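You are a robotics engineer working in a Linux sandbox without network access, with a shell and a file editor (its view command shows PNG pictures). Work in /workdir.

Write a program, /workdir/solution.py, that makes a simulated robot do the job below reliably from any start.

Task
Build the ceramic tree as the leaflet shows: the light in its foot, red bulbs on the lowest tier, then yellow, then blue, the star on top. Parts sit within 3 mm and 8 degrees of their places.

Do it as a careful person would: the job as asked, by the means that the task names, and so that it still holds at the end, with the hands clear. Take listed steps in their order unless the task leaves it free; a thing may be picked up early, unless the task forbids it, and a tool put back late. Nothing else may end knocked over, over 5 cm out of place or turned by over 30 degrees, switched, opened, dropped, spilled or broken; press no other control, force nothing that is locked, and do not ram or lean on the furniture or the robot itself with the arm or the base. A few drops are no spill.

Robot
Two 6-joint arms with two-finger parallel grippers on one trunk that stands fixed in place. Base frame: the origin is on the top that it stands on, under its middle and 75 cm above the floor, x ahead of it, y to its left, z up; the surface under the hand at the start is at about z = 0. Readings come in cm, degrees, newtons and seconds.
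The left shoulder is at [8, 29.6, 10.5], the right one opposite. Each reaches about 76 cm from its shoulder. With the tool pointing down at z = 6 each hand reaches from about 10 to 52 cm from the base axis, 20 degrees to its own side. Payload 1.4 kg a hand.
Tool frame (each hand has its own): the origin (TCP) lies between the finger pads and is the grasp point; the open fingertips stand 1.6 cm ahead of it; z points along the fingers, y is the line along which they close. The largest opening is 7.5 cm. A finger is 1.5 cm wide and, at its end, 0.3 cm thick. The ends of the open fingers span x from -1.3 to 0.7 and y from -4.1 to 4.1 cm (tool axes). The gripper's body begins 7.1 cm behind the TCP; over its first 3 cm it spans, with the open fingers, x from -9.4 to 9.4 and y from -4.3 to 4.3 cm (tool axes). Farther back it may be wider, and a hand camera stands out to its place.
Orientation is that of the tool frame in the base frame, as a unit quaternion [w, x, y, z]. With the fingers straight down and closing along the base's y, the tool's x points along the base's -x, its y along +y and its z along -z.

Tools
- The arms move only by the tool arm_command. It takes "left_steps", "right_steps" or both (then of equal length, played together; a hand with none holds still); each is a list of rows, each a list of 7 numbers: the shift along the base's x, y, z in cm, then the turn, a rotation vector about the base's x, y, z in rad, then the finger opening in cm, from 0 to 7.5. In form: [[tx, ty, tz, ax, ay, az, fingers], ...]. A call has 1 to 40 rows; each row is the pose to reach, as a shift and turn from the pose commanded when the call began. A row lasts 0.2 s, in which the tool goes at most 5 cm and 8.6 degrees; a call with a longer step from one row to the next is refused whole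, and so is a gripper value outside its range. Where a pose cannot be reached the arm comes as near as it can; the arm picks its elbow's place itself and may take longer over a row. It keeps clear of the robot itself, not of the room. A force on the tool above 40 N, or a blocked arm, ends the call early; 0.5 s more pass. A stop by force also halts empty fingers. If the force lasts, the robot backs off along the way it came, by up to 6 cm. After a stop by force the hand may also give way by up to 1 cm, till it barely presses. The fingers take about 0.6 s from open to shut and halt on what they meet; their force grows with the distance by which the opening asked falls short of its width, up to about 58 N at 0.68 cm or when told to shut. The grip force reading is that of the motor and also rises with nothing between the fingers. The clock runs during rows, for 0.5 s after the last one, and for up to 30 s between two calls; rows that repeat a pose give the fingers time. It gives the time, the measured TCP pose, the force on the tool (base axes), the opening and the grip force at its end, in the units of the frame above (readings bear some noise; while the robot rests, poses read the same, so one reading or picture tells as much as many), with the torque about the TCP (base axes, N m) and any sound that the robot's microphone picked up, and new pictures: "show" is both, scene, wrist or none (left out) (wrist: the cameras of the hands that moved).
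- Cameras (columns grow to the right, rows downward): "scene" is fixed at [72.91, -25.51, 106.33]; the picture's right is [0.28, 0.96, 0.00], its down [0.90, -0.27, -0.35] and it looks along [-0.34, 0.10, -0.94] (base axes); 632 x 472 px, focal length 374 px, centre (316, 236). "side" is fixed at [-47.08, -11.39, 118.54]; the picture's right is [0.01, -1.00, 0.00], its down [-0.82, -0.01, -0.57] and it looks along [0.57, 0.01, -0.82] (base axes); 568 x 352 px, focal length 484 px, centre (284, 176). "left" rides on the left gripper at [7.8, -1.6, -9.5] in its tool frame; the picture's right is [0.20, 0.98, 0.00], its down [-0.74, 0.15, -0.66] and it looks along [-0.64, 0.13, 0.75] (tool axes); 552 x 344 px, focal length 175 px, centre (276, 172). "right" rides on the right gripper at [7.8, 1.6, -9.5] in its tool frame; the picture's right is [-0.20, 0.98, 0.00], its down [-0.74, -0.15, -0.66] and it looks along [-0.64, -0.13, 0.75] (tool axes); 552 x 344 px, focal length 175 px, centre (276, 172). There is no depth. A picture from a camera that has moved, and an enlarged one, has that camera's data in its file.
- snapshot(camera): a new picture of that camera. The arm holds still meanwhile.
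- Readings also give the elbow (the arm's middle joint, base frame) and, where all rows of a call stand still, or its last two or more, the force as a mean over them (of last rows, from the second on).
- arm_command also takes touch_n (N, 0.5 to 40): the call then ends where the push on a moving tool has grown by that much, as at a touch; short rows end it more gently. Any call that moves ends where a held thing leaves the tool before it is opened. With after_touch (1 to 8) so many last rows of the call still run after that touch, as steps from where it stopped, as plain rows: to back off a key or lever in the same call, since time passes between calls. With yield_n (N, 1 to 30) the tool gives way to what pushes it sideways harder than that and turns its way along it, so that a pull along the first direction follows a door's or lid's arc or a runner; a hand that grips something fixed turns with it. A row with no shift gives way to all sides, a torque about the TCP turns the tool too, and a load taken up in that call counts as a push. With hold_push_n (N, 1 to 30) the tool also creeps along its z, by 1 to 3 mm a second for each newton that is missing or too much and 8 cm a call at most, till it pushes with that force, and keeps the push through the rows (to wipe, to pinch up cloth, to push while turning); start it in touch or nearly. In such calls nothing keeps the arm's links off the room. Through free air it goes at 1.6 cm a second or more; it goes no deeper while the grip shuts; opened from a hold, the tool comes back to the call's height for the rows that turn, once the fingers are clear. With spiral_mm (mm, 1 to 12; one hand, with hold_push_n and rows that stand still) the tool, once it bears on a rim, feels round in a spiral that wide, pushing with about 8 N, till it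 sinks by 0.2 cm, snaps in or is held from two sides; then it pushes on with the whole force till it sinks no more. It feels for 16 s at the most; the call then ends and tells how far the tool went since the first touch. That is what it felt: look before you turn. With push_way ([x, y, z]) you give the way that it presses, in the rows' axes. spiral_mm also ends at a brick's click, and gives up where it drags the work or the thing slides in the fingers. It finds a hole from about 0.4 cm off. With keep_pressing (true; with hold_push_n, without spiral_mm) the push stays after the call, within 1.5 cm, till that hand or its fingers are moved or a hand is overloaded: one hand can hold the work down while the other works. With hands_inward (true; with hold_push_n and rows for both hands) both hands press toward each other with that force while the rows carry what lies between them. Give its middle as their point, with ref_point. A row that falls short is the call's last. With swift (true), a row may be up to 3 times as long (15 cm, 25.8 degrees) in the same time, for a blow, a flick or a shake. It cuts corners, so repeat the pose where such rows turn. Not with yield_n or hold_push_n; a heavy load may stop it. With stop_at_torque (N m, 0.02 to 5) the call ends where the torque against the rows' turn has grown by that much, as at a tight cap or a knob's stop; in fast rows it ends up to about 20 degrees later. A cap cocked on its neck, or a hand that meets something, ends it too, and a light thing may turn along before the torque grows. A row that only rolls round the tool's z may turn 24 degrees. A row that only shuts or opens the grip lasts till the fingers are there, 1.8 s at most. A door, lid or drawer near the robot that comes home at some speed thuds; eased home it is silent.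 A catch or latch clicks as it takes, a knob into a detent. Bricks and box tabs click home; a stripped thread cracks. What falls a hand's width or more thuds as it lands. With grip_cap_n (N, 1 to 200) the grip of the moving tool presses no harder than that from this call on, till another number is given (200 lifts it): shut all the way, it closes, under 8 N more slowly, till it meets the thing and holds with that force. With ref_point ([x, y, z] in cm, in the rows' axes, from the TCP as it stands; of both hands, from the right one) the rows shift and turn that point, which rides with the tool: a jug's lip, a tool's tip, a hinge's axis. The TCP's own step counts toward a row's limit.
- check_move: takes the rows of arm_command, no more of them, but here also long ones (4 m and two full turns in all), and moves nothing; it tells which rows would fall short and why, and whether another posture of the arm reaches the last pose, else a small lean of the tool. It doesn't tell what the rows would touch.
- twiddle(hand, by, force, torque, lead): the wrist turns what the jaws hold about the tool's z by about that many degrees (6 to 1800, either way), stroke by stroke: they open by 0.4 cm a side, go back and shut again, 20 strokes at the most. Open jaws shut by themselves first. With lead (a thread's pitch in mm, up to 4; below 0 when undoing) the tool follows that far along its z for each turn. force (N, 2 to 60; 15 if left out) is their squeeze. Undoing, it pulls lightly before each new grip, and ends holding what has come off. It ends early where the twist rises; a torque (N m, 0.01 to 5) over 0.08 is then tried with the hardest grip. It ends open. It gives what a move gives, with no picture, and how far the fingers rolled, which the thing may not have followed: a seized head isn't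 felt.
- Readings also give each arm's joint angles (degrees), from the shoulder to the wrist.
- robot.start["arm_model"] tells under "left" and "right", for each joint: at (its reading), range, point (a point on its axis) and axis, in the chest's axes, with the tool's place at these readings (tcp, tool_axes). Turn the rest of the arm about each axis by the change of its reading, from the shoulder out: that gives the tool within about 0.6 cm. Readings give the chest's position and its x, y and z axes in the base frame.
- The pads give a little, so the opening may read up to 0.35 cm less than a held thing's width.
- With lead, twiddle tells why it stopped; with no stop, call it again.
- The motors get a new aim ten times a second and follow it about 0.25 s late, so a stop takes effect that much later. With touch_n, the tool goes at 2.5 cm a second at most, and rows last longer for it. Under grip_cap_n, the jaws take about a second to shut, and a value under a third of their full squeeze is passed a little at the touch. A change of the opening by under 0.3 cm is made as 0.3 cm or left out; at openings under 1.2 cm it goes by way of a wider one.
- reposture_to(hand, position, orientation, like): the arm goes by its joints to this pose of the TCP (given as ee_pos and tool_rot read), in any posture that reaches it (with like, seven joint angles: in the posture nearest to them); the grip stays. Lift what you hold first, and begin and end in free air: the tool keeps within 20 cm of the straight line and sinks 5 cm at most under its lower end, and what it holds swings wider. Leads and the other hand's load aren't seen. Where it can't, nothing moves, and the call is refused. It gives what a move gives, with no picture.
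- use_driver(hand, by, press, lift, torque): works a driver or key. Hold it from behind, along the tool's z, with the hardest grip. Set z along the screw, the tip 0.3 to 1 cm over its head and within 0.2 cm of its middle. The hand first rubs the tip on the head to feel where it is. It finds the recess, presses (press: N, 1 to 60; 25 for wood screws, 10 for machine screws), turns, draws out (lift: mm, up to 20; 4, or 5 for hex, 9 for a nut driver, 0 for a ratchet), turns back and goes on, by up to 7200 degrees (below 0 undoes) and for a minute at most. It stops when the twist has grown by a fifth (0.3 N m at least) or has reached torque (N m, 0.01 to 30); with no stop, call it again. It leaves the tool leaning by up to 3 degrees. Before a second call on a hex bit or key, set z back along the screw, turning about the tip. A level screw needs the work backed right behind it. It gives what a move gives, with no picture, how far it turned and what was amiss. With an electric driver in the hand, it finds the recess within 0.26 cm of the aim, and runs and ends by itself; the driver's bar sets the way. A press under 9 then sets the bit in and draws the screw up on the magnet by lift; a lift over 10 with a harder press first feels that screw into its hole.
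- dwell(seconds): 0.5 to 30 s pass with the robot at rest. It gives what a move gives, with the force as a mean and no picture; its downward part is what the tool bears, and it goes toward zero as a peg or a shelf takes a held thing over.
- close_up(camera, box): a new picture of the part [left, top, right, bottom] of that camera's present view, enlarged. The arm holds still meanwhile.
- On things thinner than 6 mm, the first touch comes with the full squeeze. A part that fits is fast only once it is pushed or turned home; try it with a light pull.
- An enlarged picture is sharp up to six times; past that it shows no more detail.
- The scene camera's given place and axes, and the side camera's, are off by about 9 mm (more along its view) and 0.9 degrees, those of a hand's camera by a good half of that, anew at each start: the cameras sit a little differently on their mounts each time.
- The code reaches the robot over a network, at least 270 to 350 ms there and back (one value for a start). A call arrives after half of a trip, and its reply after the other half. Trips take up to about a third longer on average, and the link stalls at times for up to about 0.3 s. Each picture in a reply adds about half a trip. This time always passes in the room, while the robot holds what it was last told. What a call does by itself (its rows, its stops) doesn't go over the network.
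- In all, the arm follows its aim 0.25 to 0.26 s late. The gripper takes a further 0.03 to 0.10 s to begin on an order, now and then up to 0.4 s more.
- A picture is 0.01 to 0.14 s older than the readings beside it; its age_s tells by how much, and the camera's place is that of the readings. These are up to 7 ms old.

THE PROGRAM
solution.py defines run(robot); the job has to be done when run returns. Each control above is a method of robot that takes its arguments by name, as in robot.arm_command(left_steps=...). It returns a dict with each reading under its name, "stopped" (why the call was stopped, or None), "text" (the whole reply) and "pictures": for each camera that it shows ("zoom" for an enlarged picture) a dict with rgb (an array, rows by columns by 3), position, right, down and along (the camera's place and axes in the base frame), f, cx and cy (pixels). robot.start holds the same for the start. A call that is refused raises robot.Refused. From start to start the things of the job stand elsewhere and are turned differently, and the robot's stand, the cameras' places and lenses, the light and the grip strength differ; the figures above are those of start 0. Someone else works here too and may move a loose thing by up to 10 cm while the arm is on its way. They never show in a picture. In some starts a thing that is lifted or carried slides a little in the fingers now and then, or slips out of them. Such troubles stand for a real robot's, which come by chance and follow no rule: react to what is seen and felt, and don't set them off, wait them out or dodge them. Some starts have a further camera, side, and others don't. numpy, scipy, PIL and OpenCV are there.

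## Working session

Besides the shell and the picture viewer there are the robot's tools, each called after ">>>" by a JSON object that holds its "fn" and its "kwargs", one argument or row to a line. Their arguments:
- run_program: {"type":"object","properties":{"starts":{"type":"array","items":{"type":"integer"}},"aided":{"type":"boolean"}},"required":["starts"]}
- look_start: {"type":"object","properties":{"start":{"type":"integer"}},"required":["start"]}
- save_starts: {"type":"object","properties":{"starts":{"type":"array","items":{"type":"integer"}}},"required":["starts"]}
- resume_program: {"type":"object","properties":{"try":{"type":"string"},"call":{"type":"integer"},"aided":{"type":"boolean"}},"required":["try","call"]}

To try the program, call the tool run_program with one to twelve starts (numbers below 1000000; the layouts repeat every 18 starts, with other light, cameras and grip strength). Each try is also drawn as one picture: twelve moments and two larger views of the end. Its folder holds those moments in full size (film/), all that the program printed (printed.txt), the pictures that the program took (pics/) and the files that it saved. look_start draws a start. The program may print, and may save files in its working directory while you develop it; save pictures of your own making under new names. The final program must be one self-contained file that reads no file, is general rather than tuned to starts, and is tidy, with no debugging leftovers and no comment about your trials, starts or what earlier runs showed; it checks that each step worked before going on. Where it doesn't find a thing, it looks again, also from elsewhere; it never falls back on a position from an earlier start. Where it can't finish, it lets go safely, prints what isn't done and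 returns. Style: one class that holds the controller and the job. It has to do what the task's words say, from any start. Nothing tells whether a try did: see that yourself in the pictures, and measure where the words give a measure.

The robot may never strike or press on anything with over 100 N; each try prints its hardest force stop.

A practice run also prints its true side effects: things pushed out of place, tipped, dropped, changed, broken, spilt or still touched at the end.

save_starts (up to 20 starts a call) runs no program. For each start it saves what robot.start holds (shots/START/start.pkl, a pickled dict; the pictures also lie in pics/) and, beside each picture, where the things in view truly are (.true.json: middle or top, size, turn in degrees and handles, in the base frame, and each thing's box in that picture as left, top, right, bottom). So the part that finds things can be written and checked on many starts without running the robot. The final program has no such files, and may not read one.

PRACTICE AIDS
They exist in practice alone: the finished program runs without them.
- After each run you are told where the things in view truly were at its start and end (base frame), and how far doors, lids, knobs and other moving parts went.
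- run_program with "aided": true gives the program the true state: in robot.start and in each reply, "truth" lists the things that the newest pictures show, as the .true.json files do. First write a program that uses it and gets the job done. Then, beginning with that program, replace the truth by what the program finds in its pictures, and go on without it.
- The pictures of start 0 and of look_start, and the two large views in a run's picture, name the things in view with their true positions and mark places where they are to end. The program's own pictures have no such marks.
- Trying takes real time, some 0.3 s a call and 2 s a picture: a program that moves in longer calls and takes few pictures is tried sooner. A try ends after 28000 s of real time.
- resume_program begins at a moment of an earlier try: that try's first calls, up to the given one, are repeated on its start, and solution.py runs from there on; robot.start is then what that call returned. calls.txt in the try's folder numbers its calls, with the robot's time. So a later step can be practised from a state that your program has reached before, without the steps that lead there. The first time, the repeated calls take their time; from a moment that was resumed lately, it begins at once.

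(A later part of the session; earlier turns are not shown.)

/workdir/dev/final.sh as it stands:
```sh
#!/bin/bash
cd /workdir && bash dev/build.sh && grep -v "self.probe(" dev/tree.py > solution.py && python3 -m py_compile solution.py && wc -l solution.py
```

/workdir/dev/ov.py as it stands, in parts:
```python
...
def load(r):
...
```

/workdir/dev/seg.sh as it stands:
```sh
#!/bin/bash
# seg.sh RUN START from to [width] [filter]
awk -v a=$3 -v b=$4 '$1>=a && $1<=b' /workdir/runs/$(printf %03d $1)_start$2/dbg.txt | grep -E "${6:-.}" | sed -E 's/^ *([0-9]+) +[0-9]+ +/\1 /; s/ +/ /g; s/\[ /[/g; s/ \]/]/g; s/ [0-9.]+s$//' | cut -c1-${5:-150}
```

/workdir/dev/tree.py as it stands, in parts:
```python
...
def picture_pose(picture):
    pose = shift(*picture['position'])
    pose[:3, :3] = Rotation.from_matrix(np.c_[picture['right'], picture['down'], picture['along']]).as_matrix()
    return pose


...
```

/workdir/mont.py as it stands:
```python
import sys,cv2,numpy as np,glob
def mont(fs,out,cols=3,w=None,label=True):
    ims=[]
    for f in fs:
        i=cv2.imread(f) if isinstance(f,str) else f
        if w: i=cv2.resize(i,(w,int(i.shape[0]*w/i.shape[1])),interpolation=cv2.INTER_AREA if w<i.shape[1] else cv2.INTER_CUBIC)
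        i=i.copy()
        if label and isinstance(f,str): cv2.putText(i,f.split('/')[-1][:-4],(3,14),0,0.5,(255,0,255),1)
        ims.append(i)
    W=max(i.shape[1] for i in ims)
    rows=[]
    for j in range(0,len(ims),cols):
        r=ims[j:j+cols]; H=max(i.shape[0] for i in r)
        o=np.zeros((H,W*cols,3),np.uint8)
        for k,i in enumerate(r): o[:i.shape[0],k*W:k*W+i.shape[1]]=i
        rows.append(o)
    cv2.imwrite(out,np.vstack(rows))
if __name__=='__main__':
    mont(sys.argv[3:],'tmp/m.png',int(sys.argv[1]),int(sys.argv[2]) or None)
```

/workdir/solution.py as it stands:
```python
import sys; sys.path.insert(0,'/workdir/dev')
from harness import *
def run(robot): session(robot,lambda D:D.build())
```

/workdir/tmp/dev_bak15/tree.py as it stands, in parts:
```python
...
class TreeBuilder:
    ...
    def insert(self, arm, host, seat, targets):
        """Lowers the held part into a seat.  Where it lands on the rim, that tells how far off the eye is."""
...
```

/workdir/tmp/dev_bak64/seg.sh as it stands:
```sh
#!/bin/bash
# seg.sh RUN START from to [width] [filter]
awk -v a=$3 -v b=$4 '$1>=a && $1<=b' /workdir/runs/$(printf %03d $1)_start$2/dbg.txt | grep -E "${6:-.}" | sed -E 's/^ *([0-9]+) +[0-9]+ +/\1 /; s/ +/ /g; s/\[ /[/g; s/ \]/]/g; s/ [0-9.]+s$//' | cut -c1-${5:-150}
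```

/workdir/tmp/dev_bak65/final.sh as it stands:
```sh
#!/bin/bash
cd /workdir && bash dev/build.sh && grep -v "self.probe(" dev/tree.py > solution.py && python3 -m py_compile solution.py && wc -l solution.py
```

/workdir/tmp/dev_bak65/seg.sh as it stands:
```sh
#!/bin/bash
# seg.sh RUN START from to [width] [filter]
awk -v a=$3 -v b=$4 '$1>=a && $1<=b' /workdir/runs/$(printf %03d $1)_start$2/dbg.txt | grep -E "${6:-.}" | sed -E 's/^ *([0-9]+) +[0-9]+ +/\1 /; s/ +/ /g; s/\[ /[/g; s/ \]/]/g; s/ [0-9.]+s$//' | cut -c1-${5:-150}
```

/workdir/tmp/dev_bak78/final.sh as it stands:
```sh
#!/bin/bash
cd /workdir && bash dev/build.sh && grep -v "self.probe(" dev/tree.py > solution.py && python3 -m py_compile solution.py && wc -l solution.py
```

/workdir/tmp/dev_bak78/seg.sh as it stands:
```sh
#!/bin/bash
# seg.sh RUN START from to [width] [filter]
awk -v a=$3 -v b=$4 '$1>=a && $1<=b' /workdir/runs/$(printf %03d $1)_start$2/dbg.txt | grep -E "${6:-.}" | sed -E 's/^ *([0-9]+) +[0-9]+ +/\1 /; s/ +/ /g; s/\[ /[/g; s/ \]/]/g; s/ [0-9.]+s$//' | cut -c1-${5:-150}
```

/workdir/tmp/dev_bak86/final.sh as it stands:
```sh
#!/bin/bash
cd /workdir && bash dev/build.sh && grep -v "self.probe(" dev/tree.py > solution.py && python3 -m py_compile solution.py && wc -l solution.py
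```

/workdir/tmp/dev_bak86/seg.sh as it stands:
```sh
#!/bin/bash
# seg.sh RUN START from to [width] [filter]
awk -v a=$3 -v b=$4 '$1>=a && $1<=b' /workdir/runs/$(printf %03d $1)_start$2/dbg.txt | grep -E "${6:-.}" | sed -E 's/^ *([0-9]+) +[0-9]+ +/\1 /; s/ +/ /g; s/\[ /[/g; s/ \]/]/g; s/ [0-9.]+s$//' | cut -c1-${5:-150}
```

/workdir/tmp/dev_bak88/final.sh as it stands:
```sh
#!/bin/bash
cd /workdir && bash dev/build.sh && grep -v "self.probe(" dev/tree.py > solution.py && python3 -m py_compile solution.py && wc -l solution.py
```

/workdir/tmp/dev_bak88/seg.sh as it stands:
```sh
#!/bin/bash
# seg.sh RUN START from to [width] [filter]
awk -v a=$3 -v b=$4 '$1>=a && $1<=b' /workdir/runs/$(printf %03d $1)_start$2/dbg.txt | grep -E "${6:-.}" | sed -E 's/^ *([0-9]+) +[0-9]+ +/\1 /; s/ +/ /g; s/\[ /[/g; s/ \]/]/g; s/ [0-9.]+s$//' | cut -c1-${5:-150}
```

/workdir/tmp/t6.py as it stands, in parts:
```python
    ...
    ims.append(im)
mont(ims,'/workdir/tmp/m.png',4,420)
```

```bash
cd /workdir; grep -E "PLAN|MISHAP|MAKEWAY|TEXT|SEARCH" runs/089_start384/dbg.txt | cut -c1-170 | sed -n 1,60p
```

```text
  36    74 SEARCH []
  39    81 PLAN foot [51.7 -0.8 -0. ] right tilt 30 cost 5.8 -> table [ 40. -20.   0.]
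  55   121 PLAN light [ 59.  -12.7   0. ] right tilt 30 cost 3.7 -> foot 0 [ 40.  -20.    4.4] 0.0s
  82   171 PLAN clearing blue bulb [ 48.56 -15.38  -0.  ] right 14.999999999999998 3.133328884424842 [35.96  3.28  0.7 ]
 133   277 PLAN tug large tier [79.09 -9.26 -0.01] 0.0 [-4.94  7.51  0.  ] cost -9.5
 149   306 SEARCH large tier
 152   315 PLAN tug large tier [79.16 -6.69 -0.  ] 0.0 [-3.4   4.83  0.  ] cost -11.3
 165   343 SEARCH large tier
 168   355 PLAN tug large tier [78.9  -5.67 -0.  ] 2.4 [-10.91  -3.67  -0.  ] cost -1.7
 190   419 SEARCH large tier
 193   425 PLAN large tier [69.9 -8.3  0. ] right tilt 60 cost 22.6 -> table None [ 56. -12.   0.] 0.1s
 230   498 PLAN large tier [ 56.1 -12.1  -0. ] right tilt 30 cost 4.0 -> foot 0 [ 39.9 -19.9   4. ] 0.0s
 257   554 PLAN red bulb [29.9 12.3 -0. ] right tilt 22 cost 3.4 -> large tier 0 [ 44.7 -14.7   4.7] 0.4s
 278   605 PLAN red bulb [ 7.8 -7.3 -0. ] right tilt 0 cost 3.6 -> large tier 1 [ 34.6 -15.1   4.7] 0.3s
 305   663 PLAN red bulb [24.2 24.9 -0. ] right tilt 38 cost 4.1 -> large tier 2 [ 35.  -25.3   4.7] 0.2s
 339   731 PLAN red bulb [ 8.1 15.7 -0. ] right tilt 45 cost 6.2 -> large tier 3 [ 45.2 -24.8   4.7] 0.1s
 361   782 PLAN medium tier [68.  13.4 -0. ] left tilt 52 cost 13.5 -> table None [52. -4.  0.] 0.2s
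 384   832 PLAN medium tier [52.1 -4.3  0. ] right tilt 30 cost 3.6 -> large tier 0 [ 39.8 -19.9   8.4] 0.0s
 414   903 PLAN yellow bulb [27.8 -5.6 -0. ] right tilt 15 cost 3.3 -> medium tier 2 [ 34.1 -20.2   9.1] 0.4s
 437   953 PLAN yellow bulb [14.4 13.5 -0. ] right tilt 15 cost 3.7 -> medium tier 0 [ 45.6 -19.6   9.1] 0.2s
 462  1014 PLAN yellow bulb [30.3 18.9  0. ] right tilt 30 cost 3.8 -> medium tier 3 [ 40.2 -25.7   9.2] 0.1s
 485  1069 PLAN yellow bulb [64.4 -0.  -0. ] left tilt 52 cost 9.6 -> medium tier 1 [ 39.6 -14.1   9.1] 0.0s
 519  1141 PLAN small tier [ 27.5 -12.6  -0. ] right tilt 22 cost 3.6 -> medium tier 0 [ 39.9 -19.9  12.4] 0.0s
 543  1206 PLAN blue bulb [33.3 10.1  0.6] left tilt -75 cost 17.3 -> table None [29.8 -8.   0.6] 1.3s
 564  1255 PLAN blue bulb [29.8 -8.1  0.6] right tilt -68 cost 6.3 -> small tier 1 [ 36.5 -16.8  13.1] 0.1s
 591  1324 PLAN blue bulb [24.7 17.4  0. ] right tilt 22 cost 3.5 -> small tier 2 [ 36.8 -23.1  13.1] 0.2s
 614  1375 PLAN blue bulb [35.7  3.4  0.7] right tilt 30 cost 4.9 -> small tier 0 [ 42.9 -16.5  13.1] 0.1s
 639  1434 PLAN blue bulb [57.   9.5  0. ] right tilt 45 cost 7.1 -> small tier 3 [ 43.1 -22.8  13.1] 0.0s
 641  1439 MISHAP advance RuntimeError the blue bulb cannot be gripped that way
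 641  1440 PLAN blue bulb [58.3 10.7  0. ] right tilt 52 cost 13.6 -> small tier 3 [ 43.1 -22.8  13.1] 1.2s
 663  1480 MISHAP advance RuntimeError the right arm does not come to its aim
 664  1483 PLAN blue bulb [57.1  9.4  0. ] right tilt 52 cost 14.0 -> small tier 3 [ 43.1 -22.8  13.1] 1.2s
 697  1581 PLAN tip [43.6 14.9  0. ] right tilt 45 cost 3.7 -> small tier 0 [ 39.8 -19.8  16. ] 0.1s
 730  1655 PLAN star [23.7  3.4  0.7] right tilt 38 cost 3.7 -> tip 0 [ 39.9 -19.8  20.1] 0.0s
```

```bash
cd /workdir; bash dev/seg.sh 89 186 118 175 190 "PLAN|MISHAP|MAKEWAY|TEXT|grip|SUNK|REL|pic" | head -50
```

```text
119 pic right f174 large:0.76/1
122 pic right f375 !large:0.62/1 large:0.62/0
124 grip -> 0.0 0.2
128 pic right f174
129 pic right f174
131 pic scene f1346 medium:0.83/0 yellow:1.00/0 large:0.85/0 0.1s +large[79. -5.1 -0.]
131 PLAN tug large tier [78.97 -5.12 -0.] 2.4 [-9.56 -3.3 -0.] cost -1.7
133 pic right f174 large:0.67/1 medium:0.66/1 yellow:1.00/1
135 pic right f174 large:0.63/2 medium:0.69/5 yellow:1.00/5
138 pic right f639 !large:0.60/4 !large:0.50/0 large:0.60/4
141 grip -> 1.8 17.0
147 pic right f174 medium:0.70/2 yellow:1.00/0
148 pic right f174 medium:0.68/1 yellow:1.00/0
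150 pic scene f1346 medium:0.83/0 yellow:1.00/0 large:0.85/0 0.1s +large[70.6 -7. -0.]
150 PLAN large tier [70.6 -7. -0.] right tilt 68 cost 29.1 -> table None [56. -12. 0.]
153 pic right f174 large:0.79/1
155 pic right f281 !large:0.35/2 !large:0.34/1 !large:0.35/2 yellow:1.00/1
155 MISHAP advance RuntimeError the right hand has lost sight of its work
156 PLAN large tier [70.6 -7. -0.] right tilt 68 cost 31.7 -> table None [56. -12. 0.]
158 pic right f174 large:0.78/0
160 pic right f281 !large:0.48/1 !large:0.49/0 large:0.48/1 yellow:1.00/0
162 pic right f263 !large:0.59/0 !large:0.60/0 large:0.59/0 yellow:1.00/0
164 pic right f281 !large:0.42/2 !large:0.40/2 !large:0.42/2 yellow:1.00/10
166 pic right f265 !large:0.55/2 !large:0.52/1 large:0.55/2 yellow:1.00/0
168 pic right f282 !large:0.47/1 !large:0.42/1 large:0.47/1 yellow:1.00/2
169 grip -> 3.57 35.2
171 pic right f283 !large:0.45/1 !large:0.42/0 !large:0.42/0 !large:0.45/1
171 SUNK large tier 0.17
174 pic right f283 !large:0.43/0 !large:0.42/0 !large:0.36/0 !large:0.43/0 !tip:0.48/1
174 REL aligned [0.16 -0.06 0.35] tilt [0.03 -0.01] yaw -0.1 sd [0.36 0.36 0.6] host [0. 0. 0.] ht 0.0
175 REL down [0.34 -0.06 -0.1] tilt [-0.16 0.43] yaw -0.2 sd [0.36 0.36 0.6] host [0. 0. 0.] ht 0.0
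```

```bash
cd /workdir; bash dev/final.sh; awk 'length>120{print FILENAME": "FNR": "length}' solution.py; grep -c "probe" solution.py; rm -rf tmp/dev_bak90; cp -r dev tmp/dev_bak90; ls -d runs/*_start{198,199,200,201,202,205,206,207,208,209,210,509} 2>/dev/null; md5sum solution.py
```

```text
2143 solution.py
0
46f8a4b15022cc0dda8de9af6b8bdc06  solution.py
```

>>> {"fn": "run_program", "kwargs": {
  "starts": [198,199,200,201,202,509,205,206,207,208,209,210],
  "aided": false
}}

```text
start 198: the program ran to its end; ended at 873 s after 503 calls; force stops 0; side effects: none; picture: runs/090_start198/film.png
truly, at the start (base frame, cm): tree foot middle [38.5, -22.3, 2.8], turned -45.0 degrees; battery light middle [36.5, -39.7, 1.3], turned -81.0 degrees; large tree tier middle [68.2, -40.9, 3.0], turned 154.0 degrees; red peg bulb middle [21.0, -17.1, 1.9], turned 170.0 degrees; red peg bulb middle [38.1, 12.9, 1.9], turned -68.0 degrees; red peg bulb middle [37.1, 2.8, 1.9], turned -63.0 degrees; red peg bulb middle [51.1, -35.5, 1.9], turned -108.0 degrees; medium tree tier middle [58.0, -24.0, 2.8], turned -45.0 degrees; yellow peg bulb middle [52.7, -10.8, 1.9], turned -172.0 degrees; yellow peg bulb middle [10.5, 5.4, 1.9], turned 50.0 degrees; yellow peg bulb middle [44.3, -5.8, 1.9], turned -15.0 degrees; yellow peg bulb middle [48.9, -16.6, 1.9], turned -89.0 degrees; small tree tier middle [5.5, 11.3, 2.6], turned 46.0 degrees; blue peg bulb middle [46.8, -13.5, 1.9], turned -90.0 degrees; blue peg bulb middle [21.5, -25.0, 1.9], turned -109.0 degrees; blue peg bulb middle [50.2, -29.4, 1.9], turned -69.0 degrees
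truly, at the end (base frame, cm): tree foot middle [38.5, -22.3, 2.8], turned -45.0 degrees; large tree tier middle [38.5, -22.2, 7.0], turned 135.0 degrees; red peg bulb middle [45.6, -22.2, 6.6], turned -126.0 degrees; red peg bulb middle [38.5, -15.1, 6.6], turned -17.0 degrees; red peg bulb middle [31.4, -22.3, 6.6], turned -92.0 degrees; medium tree tier middle [38.5, -22.3, 11.2], turned -44.0 degrees; yellow peg bulb middle [42.5, -18.2, 11.0], turned -170.0 degrees; yellow peg bulb middle [34.5, -26.4, 11.0], turned 22.0 degrees; yellow peg bulb middle [34.4, -18.2, 11.0], turned -75.0 degrees; small tree tier middle [38.5, -22.2, 15.0], turned -44.0 degrees; blue peg bulb middle [42.9, -22.1, 15.0], turned 1.0 degrees; blue peg bulb middle [38.3, -17.8, 15.0], turned -138.0 degrees; blue peg bulb middle [38.6, -26.7, 15.0], turned -85.0 degrees; blue peg bulb middle [34.0, -22.3, 15.0], turned -163.0 degrees; tree tip middle [38.4, -22.2, 18.6], turned -44.0 degrees; gold star middle [38.4, -22.2, 22.6], turned 47.0 degrees
The tree is built.

start 199: the program ran to its end; ended at 773 s after 486 calls; force stops 0; side effects: none; picture: runs/090_start199/film.png
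truly, at the start (base frame, cm): tree foot middle [28.4, -29.5, 2.8], turned 132.0 degrees; battery light middle [45.4, -35.7, 1.3], turned 43.0 degrees; large tree tier middle [51.4, -51.1, 3.0], turned 2.0 degrees; red peg bulb middle [24.7, 8.3, 1.9], turned 66.0 degrees; red peg bulb middle [43.2, -24.8, 1.9], turned -149.0 degrees; red peg bulb middle [8.4, 14.5, 1.9], turned -133.0 degrees; red peg bulb middle [39.3, -37.5, 1.9], turned 141.0 degrees; medium tree tier middle [58.5, -26.2, 2.8], turned -38.0 degrees; yellow peg bulb middle [51.4, -15.9, 1.9], turned 48.0 degrees; yellow peg bulb middle [33.2, 14.8, 1.9], turned 170.0 degrees; yellow peg bulb middle [9.7, -3.8, 1.9], turned -39.0 degrees; yellow peg bulb middle [30.7, 4.8, 1.9], turned 46.0 degrees; small tree tier middle [17.7, -22.2, 2.6], turned -46.0 degrees; blue peg bulb middle [38.3, -8.8, 1.9], turned 144.0 degrees; blue peg bulb middle [49.2, -9.1, 1.9], turned 18.0 degrees; blue peg bulb middle [42.6, -5.6, 1.9], turned 80.0 degrees
truly, at the end (base frame, cm): tree foot middle [32.5, -27.5, 2.8], turned 121.0 degrees; battery light middle [32.5, -27.5, 5.7], turned 43.0 degrees; large tree tier middle [32.5, -27.4, 7.0], turned 31.0 degrees; red peg bulb middle [25.5, -25.8, 6.6], turned -24.0 degrees; red peg bulb middle [34.2, -20.5, 6.6], turned -58.0 degrees; red peg bulb middle [39.4, -29.1, 6.6], turned 113.0 degrees; medium tree tier middle [32.4, -27.4, 11.2], turned 30.0 degrees; yellow peg bulb middle [27.5, -30.3, 11.0], turned 33.0 degrees; yellow peg bulb middle [29.5, -22.4, 11.0], turned 80.0 degrees; yellow peg bulb middle [35.4, -32.4, 11.0], turned 155.0 degrees; yellow peg bulb middle [37.4, -24.5, 11.0], turned 61.0 degrees; small tree tier middle [32.4, -27.4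, 15.0], turned 31.0 degrees; blue peg bulb middle [36.7, -28.6, 15.0], turned 101.0 degrees; blue peg bulb middle [33.5, -23.1, 15.0], turned 79.0 degrees; blue peg bulb middle [28.2, -26.4, 15.0], turned 47.0 degrees; blue peg bulb middle [31.3, -31.8, 15.0], turned -61.0 degrees
The tree is built.

start 200: the program ran to its end; ended at 789 s after 460 calls; force stops 0; side effects: none; picture: runs/090_start200/film.png
truly, at the start (base frame, cm): tree foot middle [22.8, -31.1, 2.8], turned -127.0 degrees; battery light middle [51.7, -44.7, 1.3], turned -108.0 degrees; large tree tier middle [59.9, -53.8, 3.0], turned -54.0 degrees; red peg bulb middle [16.3, 6.4, 1.9], turned -1.0 degrees; red peg bulb middle [27.6, 7.6, 1.9], turned -168.0 degrees; red peg bulb middle [38.5, -4.2, 1.9], turned 136.0 degrees; red peg bulb middle [21.5, -17.2, 1.9], turned 178.0 degrees; medium tree tier middle [55.8, -28.8, 2.8], turned -16.0 degrees; yellow peg bulb middle [43.0, -19.6, 1.9], turned -111.0 degrees; yellow peg bulb middle [15.5, 12.5, 1.9], turned 64.0 degrees; yellow peg bulb middle [39.8, -22.3, 1.9], turned 45.0 degrees; yellow peg bulb middle [33.0, -21.9, 1.9], turned -1.0 degrees; small tree tier middle [5.8, 9.4, 2.6], turned 57.0 degrees; blue peg bulb middle [32.7, -27.5, 1.9], turned -135.0 degrees; blue peg bulb middle [13.5, -23.8, 1.9], turned -104.0 degrees; blue peg bulb middle [30.0, -20.0, 1.9], turned 164.0 degrees
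truly, at the end (base frame, cm): tree foot middle [35.9, -43.7, 2.8], turned -120.0 degrees; large tree tier middle [35.9, -43.7, 7.0], turned -31.0 degrees; red peg bulb middle [42.9, -41.9, 6.6], turned -17.0 degrees; red peg bulb middle [34.2, -36.7, 6.6], turned 116.0 degrees; red peg bulb middle [29.0, -45.4, 6.6], turned 150.0 degrees; red peg bulb middle [37.8, -50.6, 6.6], turned 117.0 degrees; medium tree tier middle [36.0, -43.7, 11.2], turned -31.0 degrees; yellow peg bulb middle [31.1, -40.8, 11.0], turned -141.0 degrees; yellow peg bulb middle [38.9, -38.7, 11.0], turned 77.0 degrees; yellow peg bulb middle [33.1, -48.7, 11.0], turned 13.0 degrees; small tree tier middle [36.0, -43.8, 15.0], turned -120.0 degrees; blue peg bulb middle [31.7, -44.9, 15.0], turned -107.0 degrees; blue peg bulb middle [40.4, -42.7, 15.0], turned 19.0 degrees; blue peg bulb middle [34.9, -39.5, 15.0], turned 118.0 degrees; blue peg bulb middle [37.2, -48.1, 15.0], turned -101.0 degrees; tree tip middle [36.0, -43.8, 18.6], turned -30.0 degrees
The tree is built.

start 201: the program ran to its end; ended at 905 s after 534 calls; force stops 0; side effects: none; picture: runs/090_start201/film.png
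truly, at the start (base frame, cm): tree foot middle [37.0, -24.8, 2.8], turned -131.0 degrees; battery light middle [33.6, -43.1, 1.3], turned -7.0 degrees; large tree tier middle [51.3, -45.7, 3.0], turned -157.0 degrees; red peg bulb middle [41.9, -11.5, 1.9], turned -163.0 degrees; red peg bulb middle [11.9, -0.2, 1.9], turned 138.0 degrees; red peg bulb middle [27.1, 9.6, 1.9], turned 48.0 degrees; red peg bulb middle [28.4, 2.9, 1.9], turned -96.0 degrees; medium tree tier middle [58.9, -28.6, 2.8], turned -49.0 degrees; yellow peg bulb middle [50.1, -21.6, 1.9], turned -51.0 degrees; yellow peg bulb middle [47.2, -7.5, 1.9], turned -109.0 degrees; yellow peg bulb middle [20.3, -18.8, 1.9], turned 44.0 degrees; yellow peg bulb middle [14.8, 0.1, 0.6], turned 43.0 degrees; small tree tier middle [12.1, 10.0, 2.6], turned -46.0 degrees; blue peg bulb middle [31.4, 16.4, 1.9], turned -127.0 degrees; blue peg bulb middle [27.0, -35.5, 1.9], turned -70.0 degrees; blue peg bulb middle [24.9, 20.6, 1.9], turned 152.0 degrees
truly, at the end (base frame, cm): tree foot middle [37.1, -24.8, 2.8], turned -131.0 degrees; large tree tier middle [37.1, -24.8, 7.0], turned -132.0 degrees; red peg bulb middle [36.6, -17.7, 6.6], turned -54.0 degrees; red peg bulb middle [29.9, -25.2, 6.6], turned 37.0 degrees; red peg bulb middle [44.2, -24.4, 6.6], turned -137.0 degrees; medium tree tier middle [37.1, -24.8, 11.2], turned 48.0 degrees; yellow peg bulb middle [41.0, -20.5, 11.0], turned -107.0 degrees; yellow peg bulb middle [33.2, -29.0, 11.0], turned -103.0 degrees; yellow peg bulb middle [41.4, -28.6, 11.0], turned 3.0 degrees; yellow peg bulb middle [32.9, -20.9, 11.0], turned -85.0 degrees; small tree tier middle [37.1, -24.8, 15.0], turned -131.0 degrees; blue peg bulb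 middle [32.7, -25.1, 15.0], turned -168.0 degrees; blue peg bulb middle [36.8, -20.4, 15.0], turned 39.0 degrees; blue peg bulb middle [41.5, -24.5, 15.0], turned 50.0 degrees; blue peg bulb middle [37.5, -29.2, 15.0], turned 48.0 degrees; tree tip middle [37.1, -24.8, 18.6], turned -41.0 degrees
Trouble: the left hand does not see its work.
Trouble: the blue bulb cannot be put down as it is held.
Trouble: the blue bulb does not sit right.
Trouble: the blue bulb is not where it was.
The tree is built.

start 202: the program ran to its end; ended at 769 s after 442 calls; force stops 0; side effects: none; picture: runs/090_start202/film.png
truly, at the start (base frame, cm): tree foot middle [37.7, -22.8, 2.8], turned -41.0 degrees; battery light middle [53.1, -13.4, 1.3], turned -25.0 degrees; large tree tier middle [51.3, -45.7, 3.0], turned -54.0 degrees; red peg bulb middle [33.4, -33.0, 1.9], turned -18.0 degrees; red peg bulb middle [44.2, -12.3, 1.9], turned -77.0 degrees; red peg bulb middle [48.0, -11.7, 1.9], turned 152.0 degrees; red peg bulb middle [46.7, -7.8, 1.9], turned 41.0 degrees; medium tree tier middle [59.6, -29.5, 2.8], turned -147.0 degrees; yellow peg bulb middle [39.8, -37.3, 1.9], turned -75.0 degrees; yellow peg bulb middle [29.4, -33.4, 1.9], turned 47.0 degrees; yellow peg bulb middle [40.1, -7.6, 1.9], turned 81.0 degrees; yellow peg bulb middle [19.4, -26.9, 1.9], turned 156.0 degrees; small tree tier middle [25.2, 16.8, 2.6], turned 35.0 degrees; blue peg bulb middle [27.8, 7.7, 1.9], turned -48.0 degrees; blue peg bulb middle [48.0, -34.4, 1.9], turned -78.0 degrees; blue peg bulb middle [23.0, 3.9, 2.5], turned 123.0 degrees
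truly, at the end (base frame, cm): tree foot middle [37.7, -22.8, 2.8], turned -41.0 degrees; battery light middle [37.7, -22.7, 5.7], turned -21.0 degrees; large tree tier middle [37.7, -22.7, 7.0], turned 48.0 degrees; red peg bulb middle [38.1, -29.8, 6.6], turned -59.0 degrees; red peg bulb middle [44.8, -22.3, 6.6], turned -104.0 degrees; red peg bulb middle [30.6, -23.1, 6.6], turned 156.0 degrees; red peg bulb middle [37.3, -15.6, 6.6], turned 119.0 degrees; medium tree tier middle [37.7, -22.7, 11.2], turned -132.0 degrees; yellow peg bulb middle [33.4, -18.8, 11.0], turned -147.0 degrees; yellow peg bulb middle [41.6, -18.4, 11.0], turned 94.0 degrees; yellow peg bulb middle [33.9, -27.0, 11.0], turned 85.0 degrees; small tree tier middle [37.8, -22.7, 15.0], turned 48.0 degrees; blue peg bulb middle [37.6, -18.2, 15.0], turned -1.0 degrees; blue peg bulb middle [38.0, -27.1, 15.0], turned 18.0 degrees; tree tip middle [37.7, -22.7, 18.6], turned 48.0 degrees; gold star middle [37.7, -22.8, 22.6], turned 48.0 degrees
Trouble: the large tier is not where it was.
The tree is built.

start 509: the program ran to its end; ended at 1607 s after 892 calls; force stops 0; side effects: none; picture: runs/090_start509/film.png
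truly, at the start (base frame, cm): tree foot middle [58.1, 7.3, 2.8], turned 82.0 degrees; battery light middle [42.7, -18.7, 1.3], turned 138.0 degrees; large tree tier middle [79.3, -15.6, 3.0], turned 14.0 degrees; red peg bulb middle [32.8, -13.8, 1.9], turned -128.0 degrees; red peg bulb middle [21.4, -7.9, 1.9], turned -111.0 degrees; red peg bulb middle [30.2, -9.0, 1.9], turned 7.0 degrees; red peg bulb middle [42.6, 9.6, 1.9], turned 137.0 degrees; medium tree tier middle [80.2, 11.1, 2.8], turned 131.0 degrees; yellow peg bulb middle [32.6, 11.5, 1.9], turned -29.0 degrees; yellow peg bulb middle [49.5, -14.4, 1.9], turned 44.0 degrees; yellow peg bulb middle [53.0, -3.2, 1.9], turned 25.0 degrees; yellow peg bulb middle [47.0, -3.3, 1.9], turned -171.0 degrees; small tree tier middle [24.9, 22.0, 2.6], turned -92.0 degrees; blue peg bulb middle [56.7, 17.7, 1.9], turned -151.0 degrees; blue peg bulb middle [58.1, -15.0, 1.9], turned -67.0 degrees; blue peg bulb middle [14.1, 4.4, 1.9], turned -134.0 degrees
truly, at the end (base frame, cm): tree foot middle [33.2, -24.1, 2.8], turned -90.0 degrees; battery light middle [33.3, -24.1, 5.7], turned 138.0 degrees; large tree tier middle [33.3, -24.1, 7.0], turned 90.0 degrees; red peg bulb middle [28.3, -29.2, 6.6], turned -145.0 degrees; red peg bulb middle [38.3, -29.1, 6.6], turned 158.0 degrees; red peg bulb middle [38.3, -19.1, 6.6], turned 36.0 degrees; red peg bulb middle [28.2, -19.1, 6.6], turned 32.0 degrees; medium tree tier middle [33.3, -24.1, 11.2], turned 90.0 degrees; yellow peg bulb middle [33.3, -18.4, 11.0], turned -44.0 degrees; yellow peg bulb middle [27.5, -24.1, 11.0], turned 44.0 degrees; yellow peg bulb middle [33.3, -29.9, 11.0], turned 41.0 degrees; yellow peg bulb middle [39.1, -24.2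, 11.0], turned 141.0 degrees; small tree tier middle [33.3, -24.1, 15.0], turned -179.0 degrees; blue peg bulb middle [36.5, -27.2, 15.0], turned 165.0 degrees; blue peg bulb middle [30.1, -21.0, 15.0], turned -112.0 degrees; blue peg bulb middle [30.2, -27.3, 15.0], turned -179.0 degrees
Trouble: the right arm was stopped: stopped in row 6 (right hand): the held thing left the tool; the commanded pose is now the measured one.
Trouble: the left arm was stopped: stopped in row 18 (left hand): the held thing left the tool; the commanded pose is now the measured one.
Trouble: the left arm was stopped: stopped in row 9 (left hand): the held thing left the tool; the commanded pose is now the measured one.
Trouble: the left arm was stopped: stopped in row 20 (left hand): the held thing left the tool; the commanded pose is now the measured one.
Trouble: the tip does not go into its place.
The tree is built.

start 205: the program ran to its end; ended at 741 s after 457 calls; force stops 0; side effects: none; picture: runs/090_start205/film.png
truly, at the start (base frame, cm): tree foot middle [40.8, -19.0, 2.8], turned -49.0 degrees; battery light middle [50.9, -36.8, 1.3], turned 24.0 degrees; large tree tier middle [59.1, -46.4, 3.0], turned 136.0 degrees; red peg bulb middle [28.3, -29.9, 1.9], turned -18.0 degrees; red peg bulb middle [43.6, -0.8, 1.9], turned 104.0 degrees; red peg bulb middle [4.7, -7.6, 1.9], turned -27.0 degrees; red peg bulb middle [45.6, -8.9, 1.9], turned 126.0 degrees; medium tree tier middle [58.0, -24.0, 2.8], turned -45.0 degrees; yellow peg bulb middle [38.2, 3.8, 1.9], turned -95.0 degrees; yellow peg bulb middle [14.8, -29.4, 1.9], turned -110.0 degrees; yellow peg bulb middle [32.1, -36.2, 1.9], turned 27.0 degrees; yellow peg bulb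 middle [34.7, -3.4, 1.9], turned -125.0 degrees; small tree tier middle [16.2, 8.9, 2.6], turned 17.0 degrees; blue peg bulb middle [29.3, -21.9, 1.9], turned 173.0 degrees; blue peg bulb middle [45.4, -29.1, 1.9], turned 76.0 degrees; blue peg bulb middle [24.6, 5.1, 1.9], turned -121.0 degrees
truly, at the end (base frame, cm): tree foot middle [40.8, -19.0, 2.8], turned -49.0 degrees; battery light middle [40.8, -18.9, 5.7], turned 50.0 degrees; large tree tier middle [40.8, -19.0, 7.0], turned -139.0 degrees; red peg bulb middle [33.7, -18.5, 6.6], turned -52.0 degrees; red peg bulb middle [40.2, -26.2, 6.6], turned 144.0 degrees; red peg bulb middle [47.9, -19.6, 6.6], turned -107.0 degrees; red peg bulb middle [41.3, -11.9, 6.6], turned 166.0 degrees; medium tree tier middle [40.8, -19.0, 11.2], turned -49.0 degrees; yellow peg bulb middle [36.5, -22.8, 11.0], turned -114.0 degrees; yellow peg bulb middle [45.2, -15.2, 11.0], turned 53.0 degrees; yellow peg bulb middle [37.1, -14.6, 11.0], turned -175.0 degrees; small tree tier middle [40.9, -19.0, 15.0], turned -49.0 degrees; blue peg bulb middle [45.4, -19.4, 15.0], turned 168.0 degrees; blue peg bulb middle [41.3, -14.6, 15.0], turned 42.0 degrees; blue peg bulb middle [36.5, -18.6, 15.0], turned -156.0 degrees; blue peg bulb middle [40.6, -23.5, 15.0], turned -84.0 degrees
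The tree is built.

start 206: the program ran to its end; ended at 748 s after 455 calls; force stops 0; side effects: none; picture: runs/090_start206/film.png
truly, at the start (base frame, cm): tree foot middle [37.0, -32.8, 2.8], turned 59.0 degrees; battery light middle [15.2, -19.9, 1.3], turned 155.0 degrees; large tree tier middle [49.4, -50.0, 3.0], turned 62.0 degrees; red peg bulb middle [9.4, -6.3, 1.9], turned 146.0 degrees; red peg bulb middle [31.0, 5.0, 1.9], turned 130.0 degrees; red peg bulb middle [40.6, -8.7, 1.9], turned 105.0 degrees; red peg bulb middle [38.9, 0.1, 1.9], turned 59.0 degrees; medium tree tier middle [64.6, -37.6, 2.8], turned -175.0 degrees; yellow peg bulb middle [50.3, -22.3, 1.9], turned -47.0 degrees; yellow peg bulb middle [15.2, -10.8, 1.9], turned 178.0 degrees; yellow peg bulb middle [50.5, -9.4, 1.9], turned 110.0 degrees; yellow peg bulb middle [28.4, -25.9, 1.9], turned -75.0 degrees; small tree tier middle [10.7, 4.6, 2.6], turned -58.0 degrees; blue peg bulb middle [34.9, -17.7, 1.9], turned -16.0 degrees; blue peg bulb middle [32.1, -1.1, 1.9], turned 24.0 degrees; blue peg bulb middle [42.4, -4.8, 1.9], turned 30.0 degrees
truly, at the end (base frame, cm): tree foot middle [37.0, -32.8, 2.8], turned 59.0 degrees; battery light middle [37.1, -32.7, 5.7], turned 95.0 degrees; large tree tier middle [37.0, -32.9, 7.0], turned 59.0 degrees; red peg bulb middle [35.3, -25.9, 6.6], turned -121.0 degrees; red peg bulb middle [44.0, -31.2, 6.6], turned 113.0 degrees; red peg bulb middle [38.7, -39.8, 6.6], turned 59.0 degrees; red peg bulb middle [30.1, -34.5, 6.6], turned 58.0 degrees; medium tree tier middle [37.1, -32.9, 11.2], turned 150.0 degrees; yellow peg bulb middle [32.1, -30.0, 11.0], turned -47.0 degrees; yellow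 peg bulb middle [42.0, -35.8, 11.0], turned 88.0 degrees; yellow peg bulb middle [34.2, -37.9, 11.0], turned 0.0 degrees; small tree tier middle [37.0, -32.9, 15.0], turned 149.0 degrees; blue peg bulb middle [41.4, -31.9, 15.0], turned -3.0 degrees; blue peg bulb middle [36.0, -28.6, 15.0], turned -53.0 degrees; blue peg bulb middle [32.7, -34.0, 15.0], turned 43.0 degrees; blue peg bulb middle [38.1, -37.3, 15.0], turned 40.0 degrees
Trouble: the light is not where it was.
Trouble: the right arm was stopped: stopped in row 6 (right hand): the held thing left the tool; the commanded pose is now the measured one.
The tree is built.

start 207: the program ran to its end; ended at 1080 s after 612 calls; force stops 0; side effects: none; picture: runs/090_start207/film.png
truly, at the start (base frame, cm): tree foot middle [36.8, -26.3, 2.8], turned -46.0 degrees; battery light middle [49.5, -36.5, 1.3], turned 110.0 degrees; large tree tier middle [56.4, -45.0, 3.0], turned -41.0 degrees; red peg bulb middle [19.8, -22.8, 1.9], turned -140.0 degrees; red peg bulb middle [20.8, 7.6, 1.9], turned -28.0 degrees; red peg bulb middle [30.4, 6.7, 1.9], turned -86.0 degrees; red peg bulb middle [24.6, -30.1, 1.9], turned -38.0 degrees; medium tree tier middle [58.0, -24.0, 2.8], turned -45.0 degrees; yellow peg bulb middle [30.3, -20.3, 1.9], turned -45.0 degrees; yellow peg bulb middle [50.9, -17.5, 1.9], turned -55.0 degrees; yellow peg bulb middle [9.5, -3.8, 1.9], turned -153.0 degrees; yellow peg bulb middle [23.5, -26.9, 1.9], turned 127.0 degrees; small tree tier middle [17.1, 19.1, 2.6], turned 177.0 degrees; blue peg bulb middle [30.4, -37.5, 1.9], turned -131.0 degrees; blue peg bulb middle [13.1, -1.9, 0.6], turned -139.0 degrees; blue peg bulb middle [45.5, -11.7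, 1.9], turned 132.0 degrees
truly, at the end (base frame, cm): tree foot middle [36.8, -26.3, 2.8], turned -46.0 degrees; large tree tier middle [36.8, -26.3, 7.0], turned 44.0 degrees; red peg bulb middle [36.9, -19.1, 6.6], turned -51.0 degrees; red peg bulb middle [43.9, -26.4, 6.6], turned -104.0 degrees; red peg bulb middle [29.7, -26.2, 6.6], turned -101.0 degrees; medium tree tier middle [36.8, -26.3, 11.2], turned -45.0 degrees; yellow peg bulb middle [40.9, -30.3, 11.0], turned 75.0 degrees; yellow peg bulb middle [32.8, -30.4, 11.0], turned -9.0 degrees; yellow peg bulb middle [32.7, -22.2, 11.0], turned 87.0 degrees; yellow peg bulb middle [40.9, -22.2, 11.0], turned -144.0 degrees; small tree tier middle [36.9, -26.3, 15.0], turned 135.0 degrees; blue peg bulb middle [36.9, -21.8, 15.0], turned -41.0 degrees; blue peg bulb middle [36.9, -30.7, 15.0], turned 74.0 degrees; blue peg bulb middle [32.4, -26.3, 15.0], turned 132.0 degrees; blue peg bulb middle [41.3, -26.3, 15.0], turned 61.0 degrees; tree tip middle [36.8, -26.3, 18.6], turned -45.0 degrees
Trouble: the medium tier is not where it was.
Trouble: no medium tier is to be seen.
The tree is built.

start 208: the program ran to its end; ended at 1088 s after 582 calls; force stops 0; side effects: none; picture: runs/090_start208/film.png
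truly, at the start (base frame, cm): tree foot middle [15.2, -10.2, 2.8], turned 23.0 degrees; battery light middle [29.1, -3.3, 1.3], turned 110.0 degrees; large tree tier middle [44.0, -38.7, 3.0], turned -163.0 degrees; red peg bulb middle [45.5, 15.9, 1.9], turned 130.0 degrees; red peg bulb middle [44.3, 1.3, 1.9], turned 42.0 degrees; red peg bulb middle [38.1, -0.8, 1.9], turned 130.0 degrees; red peg bulb middle [48.8, 12.4, 1.9], turned -137.0 degrees; medium tree tier middle [42.0, -16.9, 2.8], turned -94.0 degrees; yellow peg bulb middle [20.3, 12.7, 1.9], turned -167.0 degrees; yellow peg bulb middle [46.6, 27.0, 0.6], turned -139.0 degrees; yellow peg bulb middle [39.5, 47.4, 1.9], turned 144.0 degrees; small tree tier middle [50.0, 41.3, 2.6], turned -62.0 degrees; blue peg bulb middle [35.3, -5.6, 1.9], turned -70.0 degrees; blue peg bulb middle [45.1, -3.7, 1.9], turned 59.0 degrees; blue peg bulb middle [33.7, 30.5, 1.9], turned -2.0 degrees; blue peg bulb middle [46.1, 21.3, 1.9], turned 31.0 degrees
truly, at the end (base frame, cm): tree foot middle [24.0, -12.1, 2.8], turned 30.0 degrees; battery light middle [24.0, -12.2, 5.7], turned 95.0 degrees; large tree tier middle [24.0, -12.1, 7.0], turned -150.0 degrees; red peg bulb middle [25.9, -5.2, 6.6], turned 40.0 degrees; red peg bulb middle [22.2, -19.0, 6.6], turned 102.0 degrees; red peg bulb middle [17.1, -10.3, 6.6], turned 160.0 degrees; red peg bulb middle [30.9, -14.0, 6.6], turned 164.0 degrees; medium tree tier middle [24.1, -12.1, 11.2], turned -60.0 degrees; yellow peg bulb middle [19.1, -15.0, 11.0], turned 178.0 degrees; yellow peg bulb middle [21.2, -7.1, 11.0], turned 54.0 degrees; yellow peg bulb middle [29.1, -9.2, 11.0], turned 138.0 degrees; small tree tier middle [24.1, -12.1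, 15.0], turned -149.0 degrees; blue peg bulb middle [25.2, -7.8, 15.0], turned 29.0 degrees; blue peg bulb middle [19.8, -11.0, 15.0], turned 77.0 degrees; tree tip middle [24.1, -12.0, 18.6], turned -60.0 degrees; gold star middle [24.1, -12.0, 22.6], turned -60.0 degrees
Trouble: no foot is to be seen.
The tree is built.

start 209: the program ran to its end; ended at 778 s after 469 calls; force stops 0; side effects: none; picture: runs/090_start209/film.png
truly, at the start (base frame, cm): tree foot middle [39.4, -21.0, 2.8], turned -44.0 degrees; battery light middle [50.9, -18.3, 1.3], turned 126.0 degrees; large tree tier middle [57.3, -49.7, 3.0], turned -55.0 degrees; red peg bulb middle [22.3, -20.3, 1.9], turned -162.0 degrees; red peg bulb middle [44.3, -11.3, 1.9], turned 123.0 degrees; red peg bulb middle [30.6, -27.5, 1.9], turned 172.0 degrees; medium tree tier middle [58.0, -27.4, 2.8], turned -44.0 degrees; yellow peg bulb middle [32.0, 7.7, 1.9], turned 66.0 degrees; yellow peg bulb middle [23.6, 15.8, 1.9], turned -140.0 degrees; yellow peg bulb middle [47.8, -41.6, 1.9], turned 105.0 degrees; yellow peg bulb middle [26.4, 1.8, 1.9], turned 21.0 degrees; small tree tier middle [12.9, 6.8, 2.6], turned -70.0 degrees; blue peg bulb middle [1.5, -8.4, 1.9], turned -85.0 degrees; blue peg bulb middle [28.2, 18.4, 1.9], turned -45.0 degrees; blue peg bulb middle [21.9, -29.1, 1.9], turned 56.0 degrees; blue peg bulb middle [32.7, 13.3, 1.9], turned 0.0 degrees
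truly, at the end (base frame, cm): tree foot middle [39.4, -21.0, 2.8], turned -44.0 degrees; battery light middle [39.3, -21.0, 5.7], turned 157.0 degrees; large tree tier middle [39.4, -21.0, 7.0], turned -43.0 degrees; red peg bulb middle [39.2, -13.9, 6.6], turned -66.0 degrees; red peg bulb middle [46.5, -20.8, 6.6], turned 80.0 degrees; red peg bulb middle [39.6, -28.2, 6.6], turned 146.0 degrees; red peg bulb middle [32.3, -21.2, 6.6], turned 152.0 degrees; medium tree tier middle [39.4, -21.0, 11.2], turned 45.0 degrees; yellow peg bulb middle [35.3, -17.0, 11.0], turned 7.0 degrees; yellow peg bulb middle [43.5, -17.0, 11.0], turned -171.0 degrees; yellow peg bulb middle [35.3, -25.1, 11.0], turned 106.0 degrees; yellow peg bulb middle [43.5, -25.1, 11.0], turned -23.0 degrees; small tree tier middle [39.4, -21.0, 15.0], turned -135.0 degrees; blue peg bulb middle [43.9, -20.9, 15.0], turned 155.0 degrees; blue peg bulb middle [34.9, -20.9, 15.0], turned -91.0 degrees; blue peg bulb middle [39.4, -16.5, 15.0], turned 56.0 degrees
The tree is built.

start 210: the program ran to its end; ended at 959 s after 541 calls; force stops 0; side effects: none; picture: runs/090_start210/film.png
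truly, at the start (base frame, cm): tree foot middle [37.7, -2.2, 2.8], turned -97.0 degrees; battery light middle [40.7, -35.6, 1.3], turned -92.0 degrees; large tree tier middle [23.8, -37.6, 3.0], turned 54.0 degrees; red peg bulb middle [20.3, -5.7, 1.9], turned 82.0 degrees; red peg bulb middle [18.4, 0.9, 1.9], turned 91.0 degrees; red peg bulb middle [11.5, -3.4, 1.9], turned 87.0 degrees; red peg bulb middle [11.0, -10.9, 1.9], turned 54.0 degrees; medium tree tier middle [43.9, -18.8, 2.8], turned -89.0 degrees; yellow peg bulb middle [23.3, 29.1, 1.9], turned -152.0 degrees; yellow peg bulb middle [14.9, 2.9, 1.9], turned 62.0 degrees; yellow peg bulb middle [40.5, 17.2, 1.9], turned -52.0 degrees; yellow peg bulb middle [48.3, 22.3, 1.9], turned 114.0 degrees; small tree tier middle [24.4, 40.6, 2.6], turned -54.0 degrees; blue peg bulb middle [24.9, 20.9, 1.9], turned -159.0 degrees; blue peg bulb middle [23.7, -11.8, 1.9], turned 168.0 degrees; blue peg bulb middle [41.6, 40.3, 1.9], turned 21.0 degrees
truly, at the end (base frame, cm): tree foot middle [37.7, -2.2, 2.8], turned -97.0 degrees; battery light middle [37.7, -2.2, 5.7], turned -98.0 degrees; large tree tier middle [37.6, -2.2, 7.0], turned 83.0 degrees; red peg bulb middle [33.2, 3.4, 6.6], turned 47.0 degrees; red peg bulb middle [42.0, -7.8, 6.6], turned 50.0 degrees; red peg bulb middle [43.2, 2.2, 6.6], turned 4.0 degrees; medium tree tier middle [37.6, -2.1, 11.2], turned -7.0 degrees; yellow peg bulb middle [43.4, -2.8, 11.0], turned -143.0 degrees; yellow peg bulb middle [36.9, -7.9, 11.0], turned 72.0 degrees; yellow peg bulb middle [38.3, 3.6, 11.0], turned -133.0 degrees; yellow peg bulb middle [31.9, -1.5, 11.0], turned 79.0 degrees; small tree tier middle [37.6, -2.1, 15.0], turned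 -7.0 degrees; blue peg bulb middle [40.3, -5.6, 15.0], turned -116.0 degrees; blue peg bulb middle [34.0, -4.8, 15.0], turned -140.0 degrees; blue peg bulb middle [41.1, 0.6, 15.0], turned -76.0 degrees; blue peg bulb middle [34.8, 1.4, 15.0], turned 151.0 degrees
Trouble: the fingers have missed the tip.
The tree is built.
```

```bash
cd /workdir; cat > tmp/ends.py <<'E'
import sys,glob,cv2,json,os,numpy as np
sys.path.insert(0,'/workdir')
from mont import mont
run=sys.argv[1]; ims=[]
for s in sys.argv[2:]:
    d=f'/workdir/runs/{run}_start{s}'
    fs=sorted(glob.glob(d+'/pics/*_zoom.json'),key=lambda f:int(os.path.basename(f).split('_')[0]))
    fixed=[f for f in fs if json.load(open(f))['position'][2]>55]
    i=cv2.imread(fixed[-1][:-4]+'png'); h,w=i.shape[:2]; m=min(h,w)
    c=cv2.resize(i[(h-m)//2:(h+m)//2,(w-m)//2:(w+m)//2],(380,380)); cv2.putText(c,s+' '+os.path.basename(fixed[-1])[:3]+'/'+os.path.basename(fs[-1])[:3],(3,18),0,.6,(255,0,255),2); ims.append(c)
mont(ims,'/workdir/tmp/m.png',4,None)
E
python3 tmp/ends.py 090 198 199 200 201 202 509 205 206 207 208 209 210
```

```text
(no output)
```

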